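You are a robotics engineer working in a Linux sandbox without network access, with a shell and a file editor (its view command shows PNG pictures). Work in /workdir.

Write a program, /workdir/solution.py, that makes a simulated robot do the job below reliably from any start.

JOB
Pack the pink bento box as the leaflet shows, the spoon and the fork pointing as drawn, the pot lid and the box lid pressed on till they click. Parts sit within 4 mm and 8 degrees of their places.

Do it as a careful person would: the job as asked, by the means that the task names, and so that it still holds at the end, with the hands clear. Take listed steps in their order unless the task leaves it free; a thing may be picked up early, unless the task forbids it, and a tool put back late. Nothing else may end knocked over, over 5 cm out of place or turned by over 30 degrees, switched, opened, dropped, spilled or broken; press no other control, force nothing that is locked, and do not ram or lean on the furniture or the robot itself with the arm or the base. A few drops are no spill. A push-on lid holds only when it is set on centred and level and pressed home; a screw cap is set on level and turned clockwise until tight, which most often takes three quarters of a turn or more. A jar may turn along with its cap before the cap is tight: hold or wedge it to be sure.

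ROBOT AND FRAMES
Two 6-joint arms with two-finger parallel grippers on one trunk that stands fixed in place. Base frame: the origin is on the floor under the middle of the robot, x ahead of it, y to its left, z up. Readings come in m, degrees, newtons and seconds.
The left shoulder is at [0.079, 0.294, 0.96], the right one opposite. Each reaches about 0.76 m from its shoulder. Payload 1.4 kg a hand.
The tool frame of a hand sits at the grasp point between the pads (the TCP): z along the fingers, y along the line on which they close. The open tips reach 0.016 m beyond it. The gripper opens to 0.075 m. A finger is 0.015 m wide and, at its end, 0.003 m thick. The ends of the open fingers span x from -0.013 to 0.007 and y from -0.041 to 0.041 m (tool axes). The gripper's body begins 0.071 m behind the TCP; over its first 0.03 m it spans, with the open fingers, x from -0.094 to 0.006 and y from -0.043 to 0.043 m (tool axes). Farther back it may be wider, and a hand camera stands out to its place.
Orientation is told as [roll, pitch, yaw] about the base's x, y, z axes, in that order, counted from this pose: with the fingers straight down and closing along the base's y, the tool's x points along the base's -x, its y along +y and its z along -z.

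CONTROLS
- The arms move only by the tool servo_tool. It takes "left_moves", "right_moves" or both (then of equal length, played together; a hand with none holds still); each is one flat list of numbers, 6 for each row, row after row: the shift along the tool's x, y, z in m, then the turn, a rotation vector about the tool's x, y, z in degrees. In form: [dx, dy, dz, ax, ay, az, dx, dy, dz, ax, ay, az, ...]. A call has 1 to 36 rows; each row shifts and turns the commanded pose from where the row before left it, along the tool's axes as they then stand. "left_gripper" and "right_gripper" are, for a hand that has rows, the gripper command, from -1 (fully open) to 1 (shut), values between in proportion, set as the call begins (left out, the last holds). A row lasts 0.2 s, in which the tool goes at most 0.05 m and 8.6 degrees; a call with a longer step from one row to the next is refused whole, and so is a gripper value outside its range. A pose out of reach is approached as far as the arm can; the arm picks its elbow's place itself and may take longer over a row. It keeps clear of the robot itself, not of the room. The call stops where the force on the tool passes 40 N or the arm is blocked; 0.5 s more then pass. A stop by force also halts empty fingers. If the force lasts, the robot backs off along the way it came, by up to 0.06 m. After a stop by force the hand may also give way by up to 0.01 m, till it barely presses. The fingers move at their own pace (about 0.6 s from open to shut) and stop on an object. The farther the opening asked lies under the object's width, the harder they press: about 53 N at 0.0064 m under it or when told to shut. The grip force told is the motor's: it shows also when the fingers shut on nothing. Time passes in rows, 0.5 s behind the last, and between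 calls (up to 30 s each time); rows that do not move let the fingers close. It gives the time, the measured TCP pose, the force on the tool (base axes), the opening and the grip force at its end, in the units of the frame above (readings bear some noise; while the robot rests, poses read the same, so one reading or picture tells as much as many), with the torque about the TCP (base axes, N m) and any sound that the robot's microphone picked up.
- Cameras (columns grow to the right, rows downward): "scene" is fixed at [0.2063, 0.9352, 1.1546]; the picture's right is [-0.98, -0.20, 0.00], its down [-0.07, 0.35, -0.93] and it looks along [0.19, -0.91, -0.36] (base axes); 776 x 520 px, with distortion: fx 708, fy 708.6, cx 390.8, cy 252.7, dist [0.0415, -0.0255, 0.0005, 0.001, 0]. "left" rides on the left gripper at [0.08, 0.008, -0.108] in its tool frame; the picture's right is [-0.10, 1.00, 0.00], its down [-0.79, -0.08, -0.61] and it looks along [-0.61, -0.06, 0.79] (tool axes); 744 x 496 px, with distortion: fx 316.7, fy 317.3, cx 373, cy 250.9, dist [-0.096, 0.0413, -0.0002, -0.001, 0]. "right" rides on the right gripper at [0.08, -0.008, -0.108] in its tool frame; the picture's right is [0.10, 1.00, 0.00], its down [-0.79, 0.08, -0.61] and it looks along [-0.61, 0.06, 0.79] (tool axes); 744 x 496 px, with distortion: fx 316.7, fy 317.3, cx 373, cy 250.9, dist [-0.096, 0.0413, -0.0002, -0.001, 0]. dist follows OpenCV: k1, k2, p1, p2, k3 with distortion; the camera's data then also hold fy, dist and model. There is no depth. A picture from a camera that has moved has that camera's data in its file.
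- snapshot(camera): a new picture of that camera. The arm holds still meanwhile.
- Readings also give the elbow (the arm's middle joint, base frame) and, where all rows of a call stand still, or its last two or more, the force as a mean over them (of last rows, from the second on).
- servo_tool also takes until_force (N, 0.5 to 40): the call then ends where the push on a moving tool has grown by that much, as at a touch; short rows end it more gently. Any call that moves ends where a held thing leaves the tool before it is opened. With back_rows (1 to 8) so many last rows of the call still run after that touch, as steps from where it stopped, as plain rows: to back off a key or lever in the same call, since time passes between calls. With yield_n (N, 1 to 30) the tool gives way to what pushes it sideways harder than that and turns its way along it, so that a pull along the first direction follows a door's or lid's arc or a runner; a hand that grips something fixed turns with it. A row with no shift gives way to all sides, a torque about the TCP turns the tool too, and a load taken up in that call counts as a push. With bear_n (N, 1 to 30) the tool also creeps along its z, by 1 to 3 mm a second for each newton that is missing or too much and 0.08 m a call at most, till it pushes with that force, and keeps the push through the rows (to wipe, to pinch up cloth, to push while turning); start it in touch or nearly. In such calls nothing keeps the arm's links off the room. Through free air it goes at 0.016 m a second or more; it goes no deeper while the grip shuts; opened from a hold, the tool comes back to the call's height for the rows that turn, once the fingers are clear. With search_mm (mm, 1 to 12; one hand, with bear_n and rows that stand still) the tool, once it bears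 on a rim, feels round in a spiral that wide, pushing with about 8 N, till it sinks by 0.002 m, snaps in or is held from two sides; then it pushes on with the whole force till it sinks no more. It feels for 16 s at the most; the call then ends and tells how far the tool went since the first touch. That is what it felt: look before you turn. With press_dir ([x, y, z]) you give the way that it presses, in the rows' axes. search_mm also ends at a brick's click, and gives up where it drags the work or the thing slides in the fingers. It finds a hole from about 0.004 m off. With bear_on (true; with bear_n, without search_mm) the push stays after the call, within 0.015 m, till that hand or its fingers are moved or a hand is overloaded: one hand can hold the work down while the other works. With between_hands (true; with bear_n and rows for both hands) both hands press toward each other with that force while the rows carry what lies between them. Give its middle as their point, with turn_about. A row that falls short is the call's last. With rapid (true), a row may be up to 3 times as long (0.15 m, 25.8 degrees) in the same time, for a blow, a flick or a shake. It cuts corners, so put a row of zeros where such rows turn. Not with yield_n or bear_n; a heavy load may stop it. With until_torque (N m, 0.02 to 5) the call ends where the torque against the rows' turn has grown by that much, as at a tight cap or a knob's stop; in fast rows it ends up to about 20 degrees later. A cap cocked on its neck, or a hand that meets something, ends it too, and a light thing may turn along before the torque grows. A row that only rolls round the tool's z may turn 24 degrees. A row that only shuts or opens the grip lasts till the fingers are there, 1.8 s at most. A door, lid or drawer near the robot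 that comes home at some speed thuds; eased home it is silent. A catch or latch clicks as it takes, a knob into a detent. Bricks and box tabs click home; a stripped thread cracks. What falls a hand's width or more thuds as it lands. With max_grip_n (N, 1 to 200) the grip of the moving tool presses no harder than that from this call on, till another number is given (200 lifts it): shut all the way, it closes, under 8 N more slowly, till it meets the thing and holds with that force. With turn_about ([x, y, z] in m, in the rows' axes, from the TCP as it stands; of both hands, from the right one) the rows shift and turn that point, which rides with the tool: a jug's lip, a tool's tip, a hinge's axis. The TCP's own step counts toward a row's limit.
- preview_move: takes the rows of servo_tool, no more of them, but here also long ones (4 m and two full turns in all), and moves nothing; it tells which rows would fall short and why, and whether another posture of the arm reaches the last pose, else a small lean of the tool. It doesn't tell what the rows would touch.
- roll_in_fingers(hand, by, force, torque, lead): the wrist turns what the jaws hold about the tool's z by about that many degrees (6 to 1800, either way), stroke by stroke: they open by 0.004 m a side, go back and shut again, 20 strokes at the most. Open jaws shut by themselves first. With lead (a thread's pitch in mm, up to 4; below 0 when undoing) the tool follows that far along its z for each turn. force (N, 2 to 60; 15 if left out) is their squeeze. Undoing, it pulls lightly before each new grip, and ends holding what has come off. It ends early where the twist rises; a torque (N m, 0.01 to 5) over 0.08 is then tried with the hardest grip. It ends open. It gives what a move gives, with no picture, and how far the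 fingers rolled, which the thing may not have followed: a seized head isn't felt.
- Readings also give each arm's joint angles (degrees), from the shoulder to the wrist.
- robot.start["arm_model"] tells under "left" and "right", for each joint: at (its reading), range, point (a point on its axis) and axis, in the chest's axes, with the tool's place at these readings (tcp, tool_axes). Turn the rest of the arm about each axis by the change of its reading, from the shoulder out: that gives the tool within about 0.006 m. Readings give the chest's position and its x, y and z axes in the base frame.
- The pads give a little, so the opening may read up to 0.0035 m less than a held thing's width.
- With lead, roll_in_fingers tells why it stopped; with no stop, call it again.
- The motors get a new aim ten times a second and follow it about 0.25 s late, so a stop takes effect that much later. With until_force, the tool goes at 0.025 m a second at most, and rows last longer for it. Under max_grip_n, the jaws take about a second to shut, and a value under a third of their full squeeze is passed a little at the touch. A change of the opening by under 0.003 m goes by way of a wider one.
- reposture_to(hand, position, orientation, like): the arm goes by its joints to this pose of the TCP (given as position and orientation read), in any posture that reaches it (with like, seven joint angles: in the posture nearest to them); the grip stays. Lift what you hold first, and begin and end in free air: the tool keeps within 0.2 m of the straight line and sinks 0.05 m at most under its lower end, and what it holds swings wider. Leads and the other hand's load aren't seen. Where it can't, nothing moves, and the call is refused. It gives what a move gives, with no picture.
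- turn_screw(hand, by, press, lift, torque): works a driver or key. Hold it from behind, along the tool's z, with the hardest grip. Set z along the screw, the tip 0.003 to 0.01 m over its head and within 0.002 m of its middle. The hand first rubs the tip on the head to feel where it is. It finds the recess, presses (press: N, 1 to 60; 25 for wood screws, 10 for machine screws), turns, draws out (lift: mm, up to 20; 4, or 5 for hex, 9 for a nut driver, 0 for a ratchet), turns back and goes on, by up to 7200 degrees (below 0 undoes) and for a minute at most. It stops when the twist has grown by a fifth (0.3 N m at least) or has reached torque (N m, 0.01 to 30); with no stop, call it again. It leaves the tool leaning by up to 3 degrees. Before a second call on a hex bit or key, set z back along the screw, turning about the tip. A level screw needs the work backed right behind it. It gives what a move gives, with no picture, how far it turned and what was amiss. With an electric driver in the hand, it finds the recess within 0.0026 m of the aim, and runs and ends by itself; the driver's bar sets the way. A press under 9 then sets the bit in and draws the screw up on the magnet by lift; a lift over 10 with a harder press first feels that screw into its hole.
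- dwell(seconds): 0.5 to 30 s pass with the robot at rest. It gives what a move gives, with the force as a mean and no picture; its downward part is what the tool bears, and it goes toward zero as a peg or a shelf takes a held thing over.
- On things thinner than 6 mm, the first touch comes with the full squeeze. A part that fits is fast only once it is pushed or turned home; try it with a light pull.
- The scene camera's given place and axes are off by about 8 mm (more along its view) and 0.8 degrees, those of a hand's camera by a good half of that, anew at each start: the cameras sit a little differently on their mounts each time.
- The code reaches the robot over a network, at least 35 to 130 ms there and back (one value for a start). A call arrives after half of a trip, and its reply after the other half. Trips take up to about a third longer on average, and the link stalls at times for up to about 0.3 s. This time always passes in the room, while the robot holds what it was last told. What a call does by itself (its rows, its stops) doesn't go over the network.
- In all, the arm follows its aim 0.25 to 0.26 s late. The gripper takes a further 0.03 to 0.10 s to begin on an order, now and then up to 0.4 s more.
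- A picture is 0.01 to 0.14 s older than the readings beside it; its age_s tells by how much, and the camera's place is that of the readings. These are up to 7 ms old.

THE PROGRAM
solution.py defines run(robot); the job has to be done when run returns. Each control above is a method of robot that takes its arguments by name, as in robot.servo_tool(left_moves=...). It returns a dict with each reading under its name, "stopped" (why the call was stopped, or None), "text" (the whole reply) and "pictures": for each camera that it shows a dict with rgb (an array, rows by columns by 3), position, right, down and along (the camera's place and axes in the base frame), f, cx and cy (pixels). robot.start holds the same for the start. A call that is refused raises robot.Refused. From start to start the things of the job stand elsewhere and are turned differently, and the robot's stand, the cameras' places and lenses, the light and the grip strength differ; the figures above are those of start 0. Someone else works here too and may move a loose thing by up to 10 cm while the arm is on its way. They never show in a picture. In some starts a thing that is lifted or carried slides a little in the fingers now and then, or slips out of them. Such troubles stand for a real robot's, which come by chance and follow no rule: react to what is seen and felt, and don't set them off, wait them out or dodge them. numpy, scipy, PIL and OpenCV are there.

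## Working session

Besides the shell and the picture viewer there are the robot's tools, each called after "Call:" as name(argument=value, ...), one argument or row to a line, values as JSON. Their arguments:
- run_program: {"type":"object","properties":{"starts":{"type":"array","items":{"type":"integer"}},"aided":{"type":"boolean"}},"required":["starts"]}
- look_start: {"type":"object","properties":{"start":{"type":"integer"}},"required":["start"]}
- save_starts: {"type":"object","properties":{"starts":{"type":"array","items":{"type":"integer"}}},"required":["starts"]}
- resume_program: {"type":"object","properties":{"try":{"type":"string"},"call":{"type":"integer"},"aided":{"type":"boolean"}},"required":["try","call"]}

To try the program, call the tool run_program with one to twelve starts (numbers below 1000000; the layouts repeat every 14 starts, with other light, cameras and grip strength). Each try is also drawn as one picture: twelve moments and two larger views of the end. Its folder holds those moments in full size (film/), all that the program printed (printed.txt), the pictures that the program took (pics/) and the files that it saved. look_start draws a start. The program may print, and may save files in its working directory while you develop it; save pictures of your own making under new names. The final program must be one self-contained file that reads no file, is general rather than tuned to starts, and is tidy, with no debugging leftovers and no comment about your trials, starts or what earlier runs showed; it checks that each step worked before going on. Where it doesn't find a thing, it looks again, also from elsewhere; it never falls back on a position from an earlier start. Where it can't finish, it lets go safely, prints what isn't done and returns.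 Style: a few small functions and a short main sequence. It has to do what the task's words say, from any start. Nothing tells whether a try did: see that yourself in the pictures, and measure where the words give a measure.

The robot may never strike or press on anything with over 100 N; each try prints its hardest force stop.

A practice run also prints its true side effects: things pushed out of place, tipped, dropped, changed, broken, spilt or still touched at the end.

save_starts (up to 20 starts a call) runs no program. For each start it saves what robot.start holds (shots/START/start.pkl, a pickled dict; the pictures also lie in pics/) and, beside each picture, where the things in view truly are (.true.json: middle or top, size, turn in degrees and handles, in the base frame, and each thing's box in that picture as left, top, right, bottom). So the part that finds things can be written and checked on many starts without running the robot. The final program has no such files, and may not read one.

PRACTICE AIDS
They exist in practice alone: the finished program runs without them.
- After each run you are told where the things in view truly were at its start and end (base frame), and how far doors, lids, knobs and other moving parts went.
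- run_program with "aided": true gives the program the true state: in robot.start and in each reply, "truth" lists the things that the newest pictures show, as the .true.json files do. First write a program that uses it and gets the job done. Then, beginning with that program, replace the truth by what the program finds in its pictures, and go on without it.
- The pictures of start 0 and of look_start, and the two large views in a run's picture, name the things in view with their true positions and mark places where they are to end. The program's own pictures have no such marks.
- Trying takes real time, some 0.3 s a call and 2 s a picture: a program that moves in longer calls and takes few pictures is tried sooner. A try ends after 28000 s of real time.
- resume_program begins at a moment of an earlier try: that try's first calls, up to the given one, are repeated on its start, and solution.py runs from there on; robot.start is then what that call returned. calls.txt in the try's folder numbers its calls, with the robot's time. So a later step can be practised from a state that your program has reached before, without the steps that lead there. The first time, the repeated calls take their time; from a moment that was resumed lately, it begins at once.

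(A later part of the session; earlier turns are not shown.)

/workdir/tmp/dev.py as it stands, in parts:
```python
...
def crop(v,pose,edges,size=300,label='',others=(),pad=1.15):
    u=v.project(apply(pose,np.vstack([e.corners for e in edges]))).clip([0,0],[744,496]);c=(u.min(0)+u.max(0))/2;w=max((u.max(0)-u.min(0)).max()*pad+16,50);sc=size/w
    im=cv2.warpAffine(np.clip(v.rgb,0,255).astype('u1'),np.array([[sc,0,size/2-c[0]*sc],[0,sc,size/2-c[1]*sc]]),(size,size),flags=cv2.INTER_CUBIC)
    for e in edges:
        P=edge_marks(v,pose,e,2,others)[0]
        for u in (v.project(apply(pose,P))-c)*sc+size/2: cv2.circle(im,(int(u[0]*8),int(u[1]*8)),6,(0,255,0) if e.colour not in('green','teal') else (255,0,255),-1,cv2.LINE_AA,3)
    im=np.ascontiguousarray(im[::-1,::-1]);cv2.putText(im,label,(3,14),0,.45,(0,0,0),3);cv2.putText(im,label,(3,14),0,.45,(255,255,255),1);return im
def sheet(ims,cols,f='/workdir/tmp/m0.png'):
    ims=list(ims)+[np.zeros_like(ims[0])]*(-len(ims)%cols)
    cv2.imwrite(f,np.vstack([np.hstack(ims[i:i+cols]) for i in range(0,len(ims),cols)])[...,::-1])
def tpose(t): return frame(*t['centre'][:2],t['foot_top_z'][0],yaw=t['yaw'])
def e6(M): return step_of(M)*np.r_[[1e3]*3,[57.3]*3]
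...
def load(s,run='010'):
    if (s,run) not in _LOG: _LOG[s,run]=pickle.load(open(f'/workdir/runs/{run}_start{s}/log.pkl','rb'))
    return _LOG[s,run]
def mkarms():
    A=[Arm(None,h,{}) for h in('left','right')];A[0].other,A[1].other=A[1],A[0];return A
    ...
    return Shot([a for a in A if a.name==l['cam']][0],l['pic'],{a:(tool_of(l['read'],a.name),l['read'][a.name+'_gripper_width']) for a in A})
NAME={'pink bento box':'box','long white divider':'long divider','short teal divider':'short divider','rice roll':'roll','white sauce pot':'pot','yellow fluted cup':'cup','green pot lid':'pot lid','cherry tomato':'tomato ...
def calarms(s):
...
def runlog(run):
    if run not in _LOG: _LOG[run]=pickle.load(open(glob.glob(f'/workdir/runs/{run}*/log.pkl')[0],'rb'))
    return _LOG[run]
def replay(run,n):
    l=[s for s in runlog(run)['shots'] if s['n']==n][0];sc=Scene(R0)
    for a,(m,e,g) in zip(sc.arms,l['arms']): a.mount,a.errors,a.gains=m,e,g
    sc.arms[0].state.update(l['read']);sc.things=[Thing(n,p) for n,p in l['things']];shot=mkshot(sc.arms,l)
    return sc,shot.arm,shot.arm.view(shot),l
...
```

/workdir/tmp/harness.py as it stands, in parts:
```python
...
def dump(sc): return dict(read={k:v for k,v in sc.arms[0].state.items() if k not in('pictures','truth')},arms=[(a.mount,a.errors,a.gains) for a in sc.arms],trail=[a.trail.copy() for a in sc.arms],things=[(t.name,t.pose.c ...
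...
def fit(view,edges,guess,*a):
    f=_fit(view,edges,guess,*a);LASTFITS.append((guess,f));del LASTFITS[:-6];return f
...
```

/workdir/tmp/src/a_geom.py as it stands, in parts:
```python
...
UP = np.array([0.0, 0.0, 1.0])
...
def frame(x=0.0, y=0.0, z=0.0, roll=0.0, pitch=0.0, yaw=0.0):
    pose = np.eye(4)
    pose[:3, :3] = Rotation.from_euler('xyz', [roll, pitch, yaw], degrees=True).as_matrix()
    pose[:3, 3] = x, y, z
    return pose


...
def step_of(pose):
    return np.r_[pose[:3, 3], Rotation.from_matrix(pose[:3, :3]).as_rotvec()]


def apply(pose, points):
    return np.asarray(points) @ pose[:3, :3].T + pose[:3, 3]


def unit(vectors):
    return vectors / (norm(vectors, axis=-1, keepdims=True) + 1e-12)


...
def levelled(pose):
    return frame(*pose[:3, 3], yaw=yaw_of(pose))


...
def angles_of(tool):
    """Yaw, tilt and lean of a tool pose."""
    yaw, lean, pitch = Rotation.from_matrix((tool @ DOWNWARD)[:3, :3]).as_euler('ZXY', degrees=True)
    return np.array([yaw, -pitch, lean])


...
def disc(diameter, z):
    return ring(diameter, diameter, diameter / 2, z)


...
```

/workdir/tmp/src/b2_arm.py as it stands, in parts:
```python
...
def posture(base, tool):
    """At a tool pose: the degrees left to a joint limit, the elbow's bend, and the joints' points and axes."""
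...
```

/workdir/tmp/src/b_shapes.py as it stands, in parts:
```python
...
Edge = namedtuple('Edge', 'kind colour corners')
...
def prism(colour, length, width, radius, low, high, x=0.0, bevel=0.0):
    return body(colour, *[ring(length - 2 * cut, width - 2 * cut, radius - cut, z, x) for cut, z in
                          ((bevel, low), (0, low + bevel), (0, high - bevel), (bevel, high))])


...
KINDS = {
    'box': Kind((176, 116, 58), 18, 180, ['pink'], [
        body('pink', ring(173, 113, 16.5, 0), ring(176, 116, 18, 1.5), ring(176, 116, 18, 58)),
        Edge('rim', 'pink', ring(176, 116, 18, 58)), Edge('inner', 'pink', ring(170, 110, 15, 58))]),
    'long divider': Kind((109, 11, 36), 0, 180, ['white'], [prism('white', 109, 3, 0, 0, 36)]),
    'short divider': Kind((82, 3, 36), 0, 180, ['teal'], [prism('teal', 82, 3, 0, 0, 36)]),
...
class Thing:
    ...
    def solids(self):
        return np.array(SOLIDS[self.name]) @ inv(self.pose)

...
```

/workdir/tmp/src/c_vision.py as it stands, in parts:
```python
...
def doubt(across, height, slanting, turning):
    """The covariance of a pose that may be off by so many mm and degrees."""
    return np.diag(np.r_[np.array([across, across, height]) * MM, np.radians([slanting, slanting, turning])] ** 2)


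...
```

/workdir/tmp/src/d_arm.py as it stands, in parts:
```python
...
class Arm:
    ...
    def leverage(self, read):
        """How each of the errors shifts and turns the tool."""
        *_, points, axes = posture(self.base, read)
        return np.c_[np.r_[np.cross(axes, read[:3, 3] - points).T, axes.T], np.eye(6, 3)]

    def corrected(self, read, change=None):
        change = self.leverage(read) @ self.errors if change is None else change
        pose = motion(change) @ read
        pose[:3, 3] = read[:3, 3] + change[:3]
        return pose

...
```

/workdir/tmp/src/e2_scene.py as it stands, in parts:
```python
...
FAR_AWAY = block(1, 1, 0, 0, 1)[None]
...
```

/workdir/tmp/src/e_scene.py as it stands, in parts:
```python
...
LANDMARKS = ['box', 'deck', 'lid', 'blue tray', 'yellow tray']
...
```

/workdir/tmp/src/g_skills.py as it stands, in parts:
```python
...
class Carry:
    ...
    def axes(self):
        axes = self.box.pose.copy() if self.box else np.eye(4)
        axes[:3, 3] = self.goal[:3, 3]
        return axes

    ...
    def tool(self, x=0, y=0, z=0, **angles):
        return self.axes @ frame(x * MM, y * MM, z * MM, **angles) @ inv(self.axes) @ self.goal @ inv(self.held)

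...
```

View /workdir/tmp/m0.png

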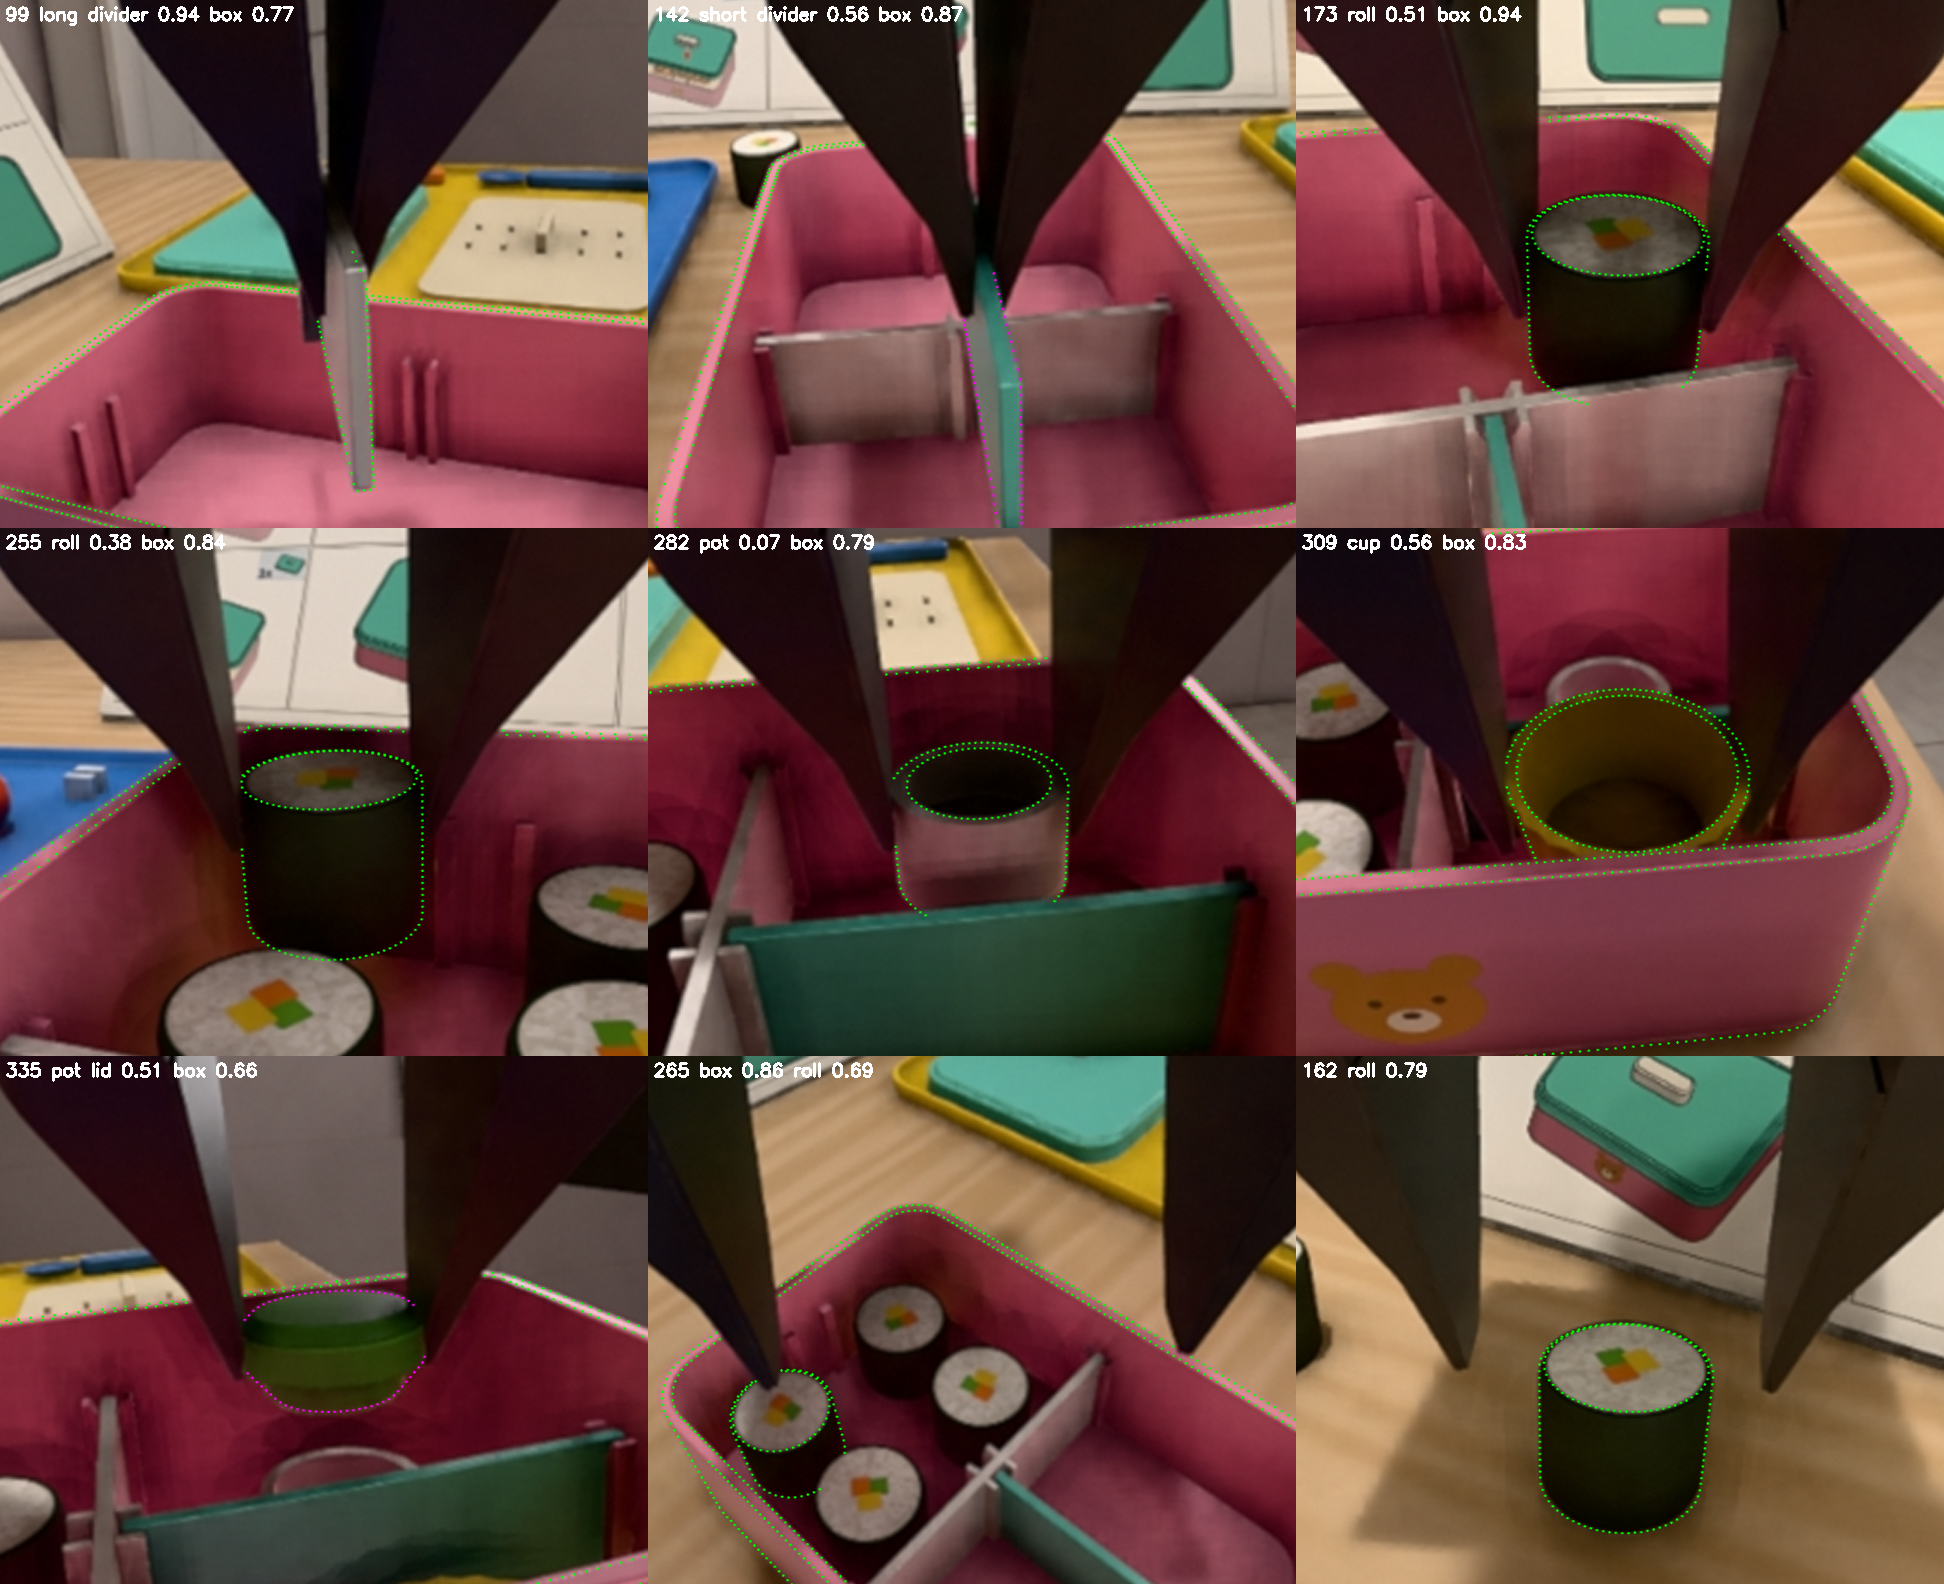

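```bash
cd /workdir/tmp; export OMP_NUM_THREADS=1 OPENBLAS_NUM_THREADS=1; cat > c1.py <<'E'
from dev import *
# camera-relative poses of big things, with truth
for run in sys.argv[1:]:
    L=runlog(run);out=[];known={}
    for l in L['shots']:
        for t in l['truth']: known.setdefault(NAME[t['name']],t)
    for l in L['shots']:
        l['arms']=L['end']['arms']
        sc,a,v,_=replay(run,l['n']);T={NAME[t['name']]:t for t in l['truth']}
        for n in('blue tray','yellow tray'):
            if n not in T and n in known: T[n]=known[n]
        allt=[Thing(NAME[t['name']],tpose(t)) for t in l['truth'] if NAME[t['name']]!='leaflet']
        for n in LANDMARKS:
            if n not in T or T[n]['tilt']>0 or T[n]['foot_top_z'][0]>.752: continue
            P=tpose(T[n]);oth=[np.concatenate([FAR_AWAY]+[t.solids() for t in allt if t.name!=n])]
            f=fit(v,KINDS[n].edges,P,doubt(10,10,2,3),24,oth);f=fit(v,KINDS[n].edges,f.pose,doubt(20,15,4,8),12,oth)
            if f.score>.7 and f.seen>.35: out.append((l['n'],a.name,a.read_pose,n,inv(a.pose)@f.pose,f.covariance,P,f.score,f.seen,a.errors.copy()))
    pickle.dump(out,open(f'land_{run}.pkl','wb'));print(run,len(out))
E
python c1.py 015 018
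cat > c2.py <<'E'
from dev import *
def levers(a,read):
    P=posture(a.base,read);out=np.cross(P.axes[1],UP);hand=apply(read,[-.02,0,-.11]);x=lambda p:p@out
    p=P.points;c1=(p[1]+p[2])/2;c2=(p[2]+p[3])/2
    t4=.9*(hand-p[3])@out;t3=.9*(hand-p[2])@out+.8*(c2-p[2])@out;t2=.9*(hand-p[1])@out+.8*(c2-p[1])@out+1.2*(c1-p[1])@out
    t5=-.9*np.cross(hand-p[4],UP)@P.axes[4]
    return 9.81*np.array([t2,t3,t4,t5])
if __name__=='__main__':
  for run in sys.argv[1:]:
    D=pickle.load(open(f'land_{run}.pkl','rb'))
    for a in mkarms():
        R=[(n,read,a.leverage(read),levers(a,read),rel,np.linalg.cholesky(inv(4*cov+doubt(1,1,.25,.25))).T,P,name) for n,h,read,name,rel,cov,P,s,seen,e in D if h==a.name]
        if len(R)<12: continue
        for mode in(0,1):
            def miss(x):
                o=[]
                for n,read,J,tq,rel,W,P,_ in R:
                    e=x[:9].copy();e[1:5]+=mode*x[9:13]*tq
                    o.append(step_of(inv(a.corrected(read,J@e)@rel)@P))
                return o
            def res(x): return np.r_[np.concatenate([r[5]@m for r,m in zip(R,miss(x))]),x[:6]/.07,x[6:9]/.01,x[9:]/.02]
            s=least_squares(res,np.zeros(13),loss='soft_l1',x_scale=.01);M=np.array(miss(s.x))*np.r_[[1e3]*3,[57.3]*3];b=np.array([r[7] in('box','deck','lid') for r in R])
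            print(run,a.name,len(R),mode,f'{s.cost:.0f}',np.degrees(s.x[:6]).round(1),(s.x[6:9]*1e3).round(1),np.degrees(s.x[9:]).round(2),'rms',np.sqrt((M[b]**2).mean(0)).round(1))
        e=[d[9] for d in D if d[1]==a.name][0];print('    survey',np.degrees(e[:6]).round(1),(e[6:]*1e3).round(1))
E
python c2.py 015 018
```

```text
015 70
018 159
015 left 57 0 160 [-0.4  0.   0.5 -1.3  2.5 -1.2] [-4.2 -3.6  3.6] [0. 0. 0. 0.] rms [5.  2.  1.5 0.4 0.6 0.7]
015 left 57 1 151 [-0.3 -2.1  1.3 -1.3  2.5 -1.2] [-1.8 -5.9  0.1] [ 0.13  0.15 -0.4   1.53] rms [4.9 2.  1.4 0.4 0.6 0.7]
    survey [-0.1  0.1 -0.3 -0.8  2.  -0.9] [-5.3 -2.3  3.1]
015 right 13 0 31 [ 0.2  0.1 -0.3  1.9 -0.5 -2.3] [ 7.3  0.4 -2. ] [0. 0. 0. 0.] rms [4.8 5.2 2.3 0.6 1.  2.3]
015 right 13 1 29 [ 0.5  1.3 -1.7  1.9 -0.6 -2.1] [ 6.9 -2.2  0. ] [-0.07  0.25  0.57 -0.33] rms [4.6 5.2 2.3 0.6 1.  2.3]
    survey [-0.   0.  -0.7  2.6 -0.  -2.4] [ 8.2 -0.5 -1.1]
018 left 124 0 448 [ 0.3  0.9  0.1 -0.1 -1.4 -0.6] [2.9 4.  5.4] [0. 0. 0. 0.] rms [7.9 3.7 2.7 0.7 0.9 1.1]
018 left 124 1 382 [ 0.1 -1.7  0.7  0.3 -1.2 -0.7] [ 6.1  2.9 -0.7] [0.17 0.08 0.22 3.23] rms [7.8 3.4 2.5 0.7 0.9 1.1]
    survey [ 0.1  0.3 -0.1  0.4 -1.5 -0.6] [1.1 6.4 3.2]
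018 right 35 0 105 [ 0.2  0.2  0.8 -1.4 -1.4 -0.7] [-1.5  3.3  7.3] [0. 0. 0. 0.] rms [2.2 1.5 1.9 0.5 0.7 0.3]
018 right 35 1 73 [ 0.3 -2.4  1.4 -1.3 -1.5 -0.6] [2.2 4.3 2.2] [0.21 0.17 0.   3.71] rms [1.9 1.3 1.5 0.4 0.6 0.3]
    survey [-0.  -0.4 -0.4  0.3 -1.1 -0.9] [-1.   1.9  0.1]
```

```bash
cd /workdir/tmp; export OMP_NUM_THREADS=1 OPENBLAS_NUM_THREADS=1; cat > c3.py <<'E'
from c2 import *
for run in sys.argv[1:]:
    D=pickle.load(open(f'land_{run}.pkl','rb'))
    for a in mkarms():
        rows=[]
        for n,h,read,name,rel,cov,P,s,seen,e in D:
            if h!=a.name or s<.8 or seen<.55 or norm(rel[:3,3])>.3: continue
            a.errors=e;tool=a.corrected(read);est=tool@rel;m=step_of(est@inv(P))
            out=unit((tool[:3,3]-a.base)*[1,1,0]);B=np.array([out,np.cross(UP,out),UP]);d=B@(est-P)[:3,3]*1e3;w=B@np.degrees(m[3:])
            rows.append((norm((tool[:3,3]-a.base)[:2]),f"{n:3} {name[:6]:6} z{tool[2,3]:.2f} {angles_of(tool)[:2].round()} tq{levers(a,read).round(1)} d{norm(rel[:3,3])*1e3:.0f} | {d.round(1)} {w.round(1)}"))
        print(run,a.name)
        for r,t in sorted(rows)[::2 if len(rows)>24 else 1]: print(f'  r{r:.2f}',t)
E
python c3.py 018
```

```text
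018 left
  r0.33   9 blue t z1.00 [-74.  11.] tq[ 4.7  3.2 -0.  -0.1] d276 | [-0.9  1.9 -0.7] [ 0.7 -0.5 -0.1]
  r0.44 309 box    z0.80 [-92.  10.] tq[ 7.4  3.   0.  -0.1] d78 | [-1.9 -3.3  3.4] [-0.5 -0.6 -0.3]
  r0.44 305 box    z0.85 [-92.  11.] tq[ 7.2  3.2  0.  -0.1] d115 | [-2.1 -2.   3.3] [-0.7 -0.4 -0.3]
  r0.46 142 blue t z0.84 [-1. 25.] tq[ 7.   3.2  0.2 -0. ] d278 | [0.  1.  0.9] [-0.6 -0.1 -0.3]
  r0.46 142 box    z0.84 [-1. 25.] tq[ 7.   3.2  0.2 -0. ] d102 | [-0.6 -2.1  4.3] [-0.3 -0.8 -0.6]
  r0.46 146 box    z0.82 [-1. 25.] tq[ 7.1  3.2  0.2 -0. ] d86 | [-0.5 -2.9  3.6] [-0.3 -0.8 -0.8]
  r0.47 136 box    z0.86 [-1. 25.] tq[ 7.   3.3  0.2 -0. ] d123 | [-0.7 -3.4  3.6] [-0.6 -0.5 -0.4]
  r0.47 136 deck   z0.86 [-1. 25.] tq[ 7.   3.3  0.2 -0. ] d291 | [ 0.3 -4.1  4.7] [ 0.4 -0.2  0.3]
  r0.47 385 box    z0.80 [-103.   48.] tq[6.9 2.9 0.4 0.2] d61 | [ 0.1 -5.4  4.4] [-0.7 -0.6 -0.8]
  r0.47 123 box    z0.88 [-45.   5.] tq[ 8.1  3.1 -0.1 -0. ] d139 | [-1.2 -3.3  3.3] [-0.6 -0.5 -0.4]
  r0.47 292 box    z0.88 [-46.   5.] tq[ 8.2  3.1 -0.1 -0. ] d137 | [-1.9 -0.6  3.3] [-0.7 -0.7  0. ]
  r0.47 319 box    z0.88 [-46.   5.] tq[ 8.2  3.1 -0.1 -0. ] d137 | [-2.  -1.2  3. ] [-0.8 -0.7  0. ]
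  r0.47 155 box    z0.88 [-45.   5.] tq[ 8.2  3.1 -0.1 -0. ] d135 | [-1.3 -1.1  3.8] [-0.8 -0.7  0.2]
  r0.47 265 box    z0.89 [-45.   5.] tq[ 8.2  3.1 -0.1 -0. ] d142 | [-2.5 -3.5  2.8] [-0.6 -0.5 -0.3]
  r0.47 238 box    z0.88 [-45.   6.] tq[ 8.2  3.1 -0.1 -0. ] d139 | [-1.9 -3.7  3.3] [-0.6 -0.6 -0.3]
  r0.47 211 box    z0.88 [-45.   6.] tq[ 8.2  3.1 -0.1 -0. ] d138 | [-1.7 -3.8  3.3] [-0.7 -0.6 -0.3]
  r0.48 278 deck   z0.84 [-92.  25.] tq[ 7.3  3.3  0.2 -0. ] d263 | [-2.8 -4.3  7.8] [-0.7  0.1 -0.4]
  r0.48 332 deck   z0.85 [-101.   40.] tq[6.9 3.3 0.4 0.1] d268 | [-0.3 -6.6  7.2] [-1.1 -0.3 -0.8]
  r0.55 125 box    z0.84 [-89.  24.] tq[ 8.7  3.4  0.2 -0. ] d266 | [-2.9  0.1  1.3] [-0.3  0.2 -1.1]
  r0.56 224 lid    z0.86 [-22.  36.] tq[ 8.   3.6  0.5 -0. ] d274 | [ 2.2 -5.5  4.6] [0.1 0.2 0.5]
  r0.56 224 yellow z0.86 [-22.  36.] tq[ 8.   3.6  0.5 -0. ] d282 | [-9.1 -5.1  7.9] [ 0.3 -1.   1.2]
018 right
  r0.43 169 deck   z0.85 [-21.  24.] tq[6.4 3.1 0.1 0. ] d258 | [1.9 0.6 2.3] [ 0.7 -0.1 -0.1]
  r0.43 169 lid    z0.85 [-21.  24.] tq[6.4 3.1 0.1 0. ] d284 | [ 1.6  0.1 -0.7] [1.1 0.3 0.2]
  r0.43 169 yellow z0.85 [-21.  24.] tq[6.4 3.1 0.1 0. ] d293 | [ 6.  -5.6 -2.8] [0.  0.3 0.1]
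  r0.43 183 blue t z0.88 [34.  5.] tq[ 7.2  3.1 -0.1 -0. ] d280 | [0.2 1.6 6.2] [0.5 0.4 0.1]
  r0.43 183 box    z0.88 [34.  5.] tq[ 7.2  3.1 -0.1 -0. ] d130 | [-0.3  0.4  5.4] [0.6 0.1 0.2]
  r0.43 173 lid    z0.81 [-21.  24.] tq[ 6.5  2.9  0.2 -0. ] d274 | [ 1.5 -2.4 -1.1] [ 0.9  0.2 -0.2]
  r0.47  25 box    z0.86 [-32.  20.] tq[ 7.5  3.2  0.1 -0. ] d143 | [ 1.5 -0.9  4.1] [ 0.6 -0.1  0.2]
  r0.48  29 box    z0.82 [-32.  19.] tq[ 7.6  3.1  0.1 -0. ] d111 | [ 2.4 -3.1  2.9] [ 0.2 -0.1 -0.2]
```

```bash
cd /workdir/tmp; export OMP_NUM_THREADS=1 OPENBLAS_NUM_THREADS=1; cat > m1.py <<'E'
from dev import *
from scipy.optimize import minimize
L=runlog('018');seen=set()
for l in L['shots'][:12]:
    for t in l['truth']:
        if t['name'] not in seen: seen.add(t['name']);print({k:v for k,v in t.items() if k not in('box','centre')})
ims=[]
for run,n,name in(('018',162,'roll'),('018',217,'roll'),('018',271,'pot'),('018',298,'cup'),('018',325,'pot lid'),('018',292,'pot')):
    sc,a,v,l=replay(run,n);f=[x for x in l['fits'] if x[0]==name][0][2]
    ims.append(crop(v,f[0],KINDS[name].edges,600,name))
sheet(ims,3)
E
python m1.py
```

```text
{'name': 'pink bento box', 'size': [0.176, 0.116, 0.058], 'yaw': 58.0, 'tilt': 0, 'foot_top_z': [0.745, 0.803]}
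{'name': 'long white divider', 'size': [0.109, 0.011, 0.036], 'yaw': -6.0, 'tilt': 0, 'foot_top_z': [0.745, 0.781]}
{'name': 'short teal divider', 'size': [0.082, 0.003, 0.036], 'yaw': -90.0, 'tilt': 0, 'foot_top_z': [0.749, 0.785]}
{'name': 'rice roll', 'size': [0.034, 0.034, 0.028], 'yaw': 93.0, 'tilt': 0, 'foot_top_z': [0.749, 0.777]}
{'name': 'yellow fluted cup', 'size': [0.044, 0.044, 0.022], 'yaw': 68.0, 'tilt': 0, 'foot_top_z': [0.745, 0.767]}
{'name': 'cherry tomato', 'size': [0.027, 0.027, 0.024], 'yaw': -19.0, 'tilt': 0, 'foot_top_z': [0.749, 0.772]}
{'name': 'white sauce pot', 'size': [0.032, 0.032, 0.021], 'yaw': 74.0, 'tilt': 0, 'foot_top_z': [0.745, 0.766]}
{'name': 'cream cutlery deck', 'size': [0.168, 0.108, 0.017], 'yaw': -90.0, 'tilt': 0, 'foot_top_z': [0.749, 0.766]}
{'name': 'blue baby spoon', 'size': [0.123, 0.026, 0.012], 'yaw': -180.0, 'tilt': 0, 'foot_top_z': [0.749, 0.76]}
{'name': 'orange baby fork', 'size': [0.122, 0.022, 0.012], 'yaw': -180.0, 'tilt': 0, 'foot_top_z': [0.749, 0.76]}
{'name': 'green pot lid', 'size': [0.034, 0.034, 0.016], 'yaw': -46.0, 'tilt': 0, 'foot_top_z': [0.745, 0.761]}
{'name': 'teal bento lid', 'size': [0.185, 0.125, 0.027], 'yaw': -90.0, 'tilt': 0, 'foot_top_z': [0.749, 0.776]}
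{'name': 'yellow tray', 'size': [0.26, 0.3, 0.012], 'yaw': -90.0, 'tilt': 0, 'foot_top_z': [0.745, 0.757]}
{'name': 'blue tray', 'size': [0.26, 0.3, 0.014], 'yaw': -90.0, 'tilt': 0, 'foot_top_z': [0.745, 0.759]}
```

View /workdir/tmp/m0.png

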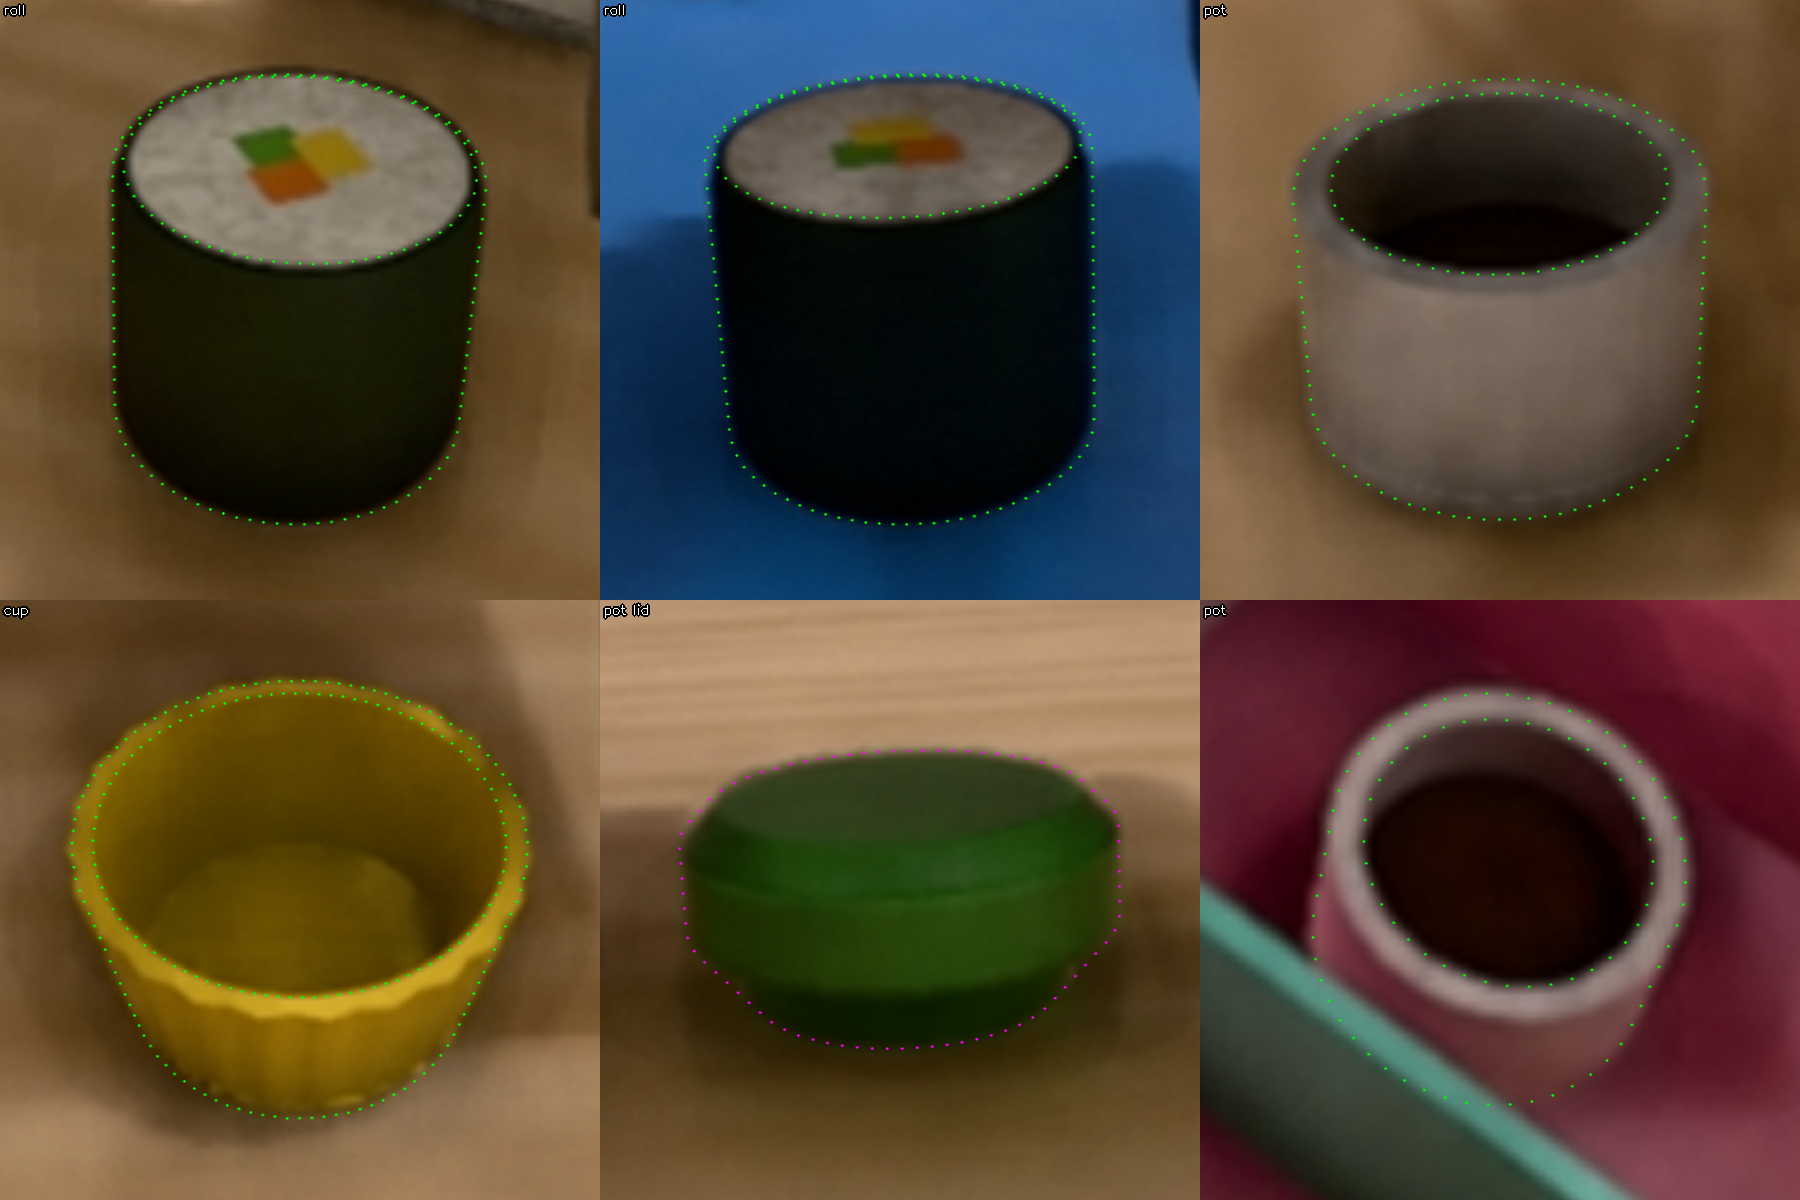

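```bash
cd /workdir/tmp; export OMP_NUM_THREADS=1 OPENBLAS_NUM_THREADS=1; cat > m2.py <<'E'
from dev import *
S=[]
for run in('018','015'):
  for l in runlog(run)['shots']:
    F=[x for x in l.get('fits',[]) if x[0]=='roll' and x[2][3] is not None][:1]
    for name,g,f,things in F:
        if f[1]<.5: continue
        sc,a,v,_=replay(run,l['n']);oth=[np.concatenate([FAR_AWAY]+[Thing(m,p).solids() for m,p in things if not(m==name and norm(p[:3,3]-g[:3,3])<.02) and norm(p[:2,3]-g[:2,3])<.25])]
        B=[x for x in l['fits'] if x[0]=='box'];ref=None
        if B:
            tb=[t for t in l['truth'] if NAME[t['name']]=='box'][0];bp=fit(v,KINDS['box'].edges,B[0][2][0],doubt(5,3,1,3),12).pose;Tb=tpose(tb);Tb[:3,:3]=levelled(Tb)[:3,:3]
            c=[bp@inv(Tb)@tpose(t) for t in l['truth'] if NAME[t['name']]=='roll'];ref=min(c,key=lambda p:norm(p[:3,3]-f[0][:3,3]))
        S.append((v,f[0],oth,ref,bp if B else None))
print(len(S),sum(s[3] is not None for s in S))
for D,H,d,h in[(33.8,28,32,28),(33.8,28,31,28),(33.8,28,31,27.5),(34.4,28,31,27.5),(34.4,28,31.5,27.5),(34.4,28,30.5,28),(34.4,28,31,28),(34.4,28.5,31,28),(35,28.5,31,28),(34.4,28,31,27)]:
    E=[prism('black',D,D,D/2,0,H,bevel=.5),Edge('border','white',disc(d,h))];sc=[];err=[]
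    for v,g,oth,ref,bp in S:
        if ref is None: sc.append(fit(v,E,g,doubt(5,3,1,1),6,oth).score)
        else:
            f=fit(v,E,frame(.002,0,0)@ref,doubt(3,1,1,1),12,oth);out=unit((ref-v.pose)[:3,3]*[1,1,0]);err.append([*(np.array([out,np.cross(UP,out),UP])@(f.pose-ref)[:3,3]*1e3),f.score])
    print(D,H,d,h,round(np.mean(sc),3),np.mean(err,0),np.std(err,0))
E
python m2.py
```

```text
22 7
33.8 28 32 28 0.752 [ 1.05  0.19 -0.09  0.6 ] [0.66 0.44 1.18 0.06]
33.8 28 31 28 0.788 [ 0.86  0.14 -0.26  0.64] [0.55 0.42 1.15 0.08]
33.8 28 31 27.5 0.788 [ 0.87  0.16 -0.14  0.64] [0.56 0.42 1.25 0.08]
34.4 28 31 27.5 0.788 [ 1.35  0.11 -0.51  0.64] [0.51 0.47 1.09 0.06]
34.4 28 31.5 27.5 0.786 [ 1.5   0.1  -0.55  0.63] [0.56 0.47 1.14 0.06]
34.4 28 30.5 28 0.794 [ 1.17  0.09 -0.38  0.64] [0.53 0.47 0.89 0.06]
34.4 28 31 28 0.792 [ 1.33  0.08 -0.66  0.64] [0.54 0.47 1.   0.07]
34.4 28.5 31 28 0.788 [ 1.39  0.07 -0.64  0.64] [0.6  0.46 0.78 0.06]
35 28.5 31 28 0.785 [ 1.88 -0.01 -0.98  0.65] [0.85 0.48 0.62 0.07]
34.4 28 31 27 0.776 [ 1.43  0.11 -0.28  0.63] [0.53 0.45 0.99 0.07]
```

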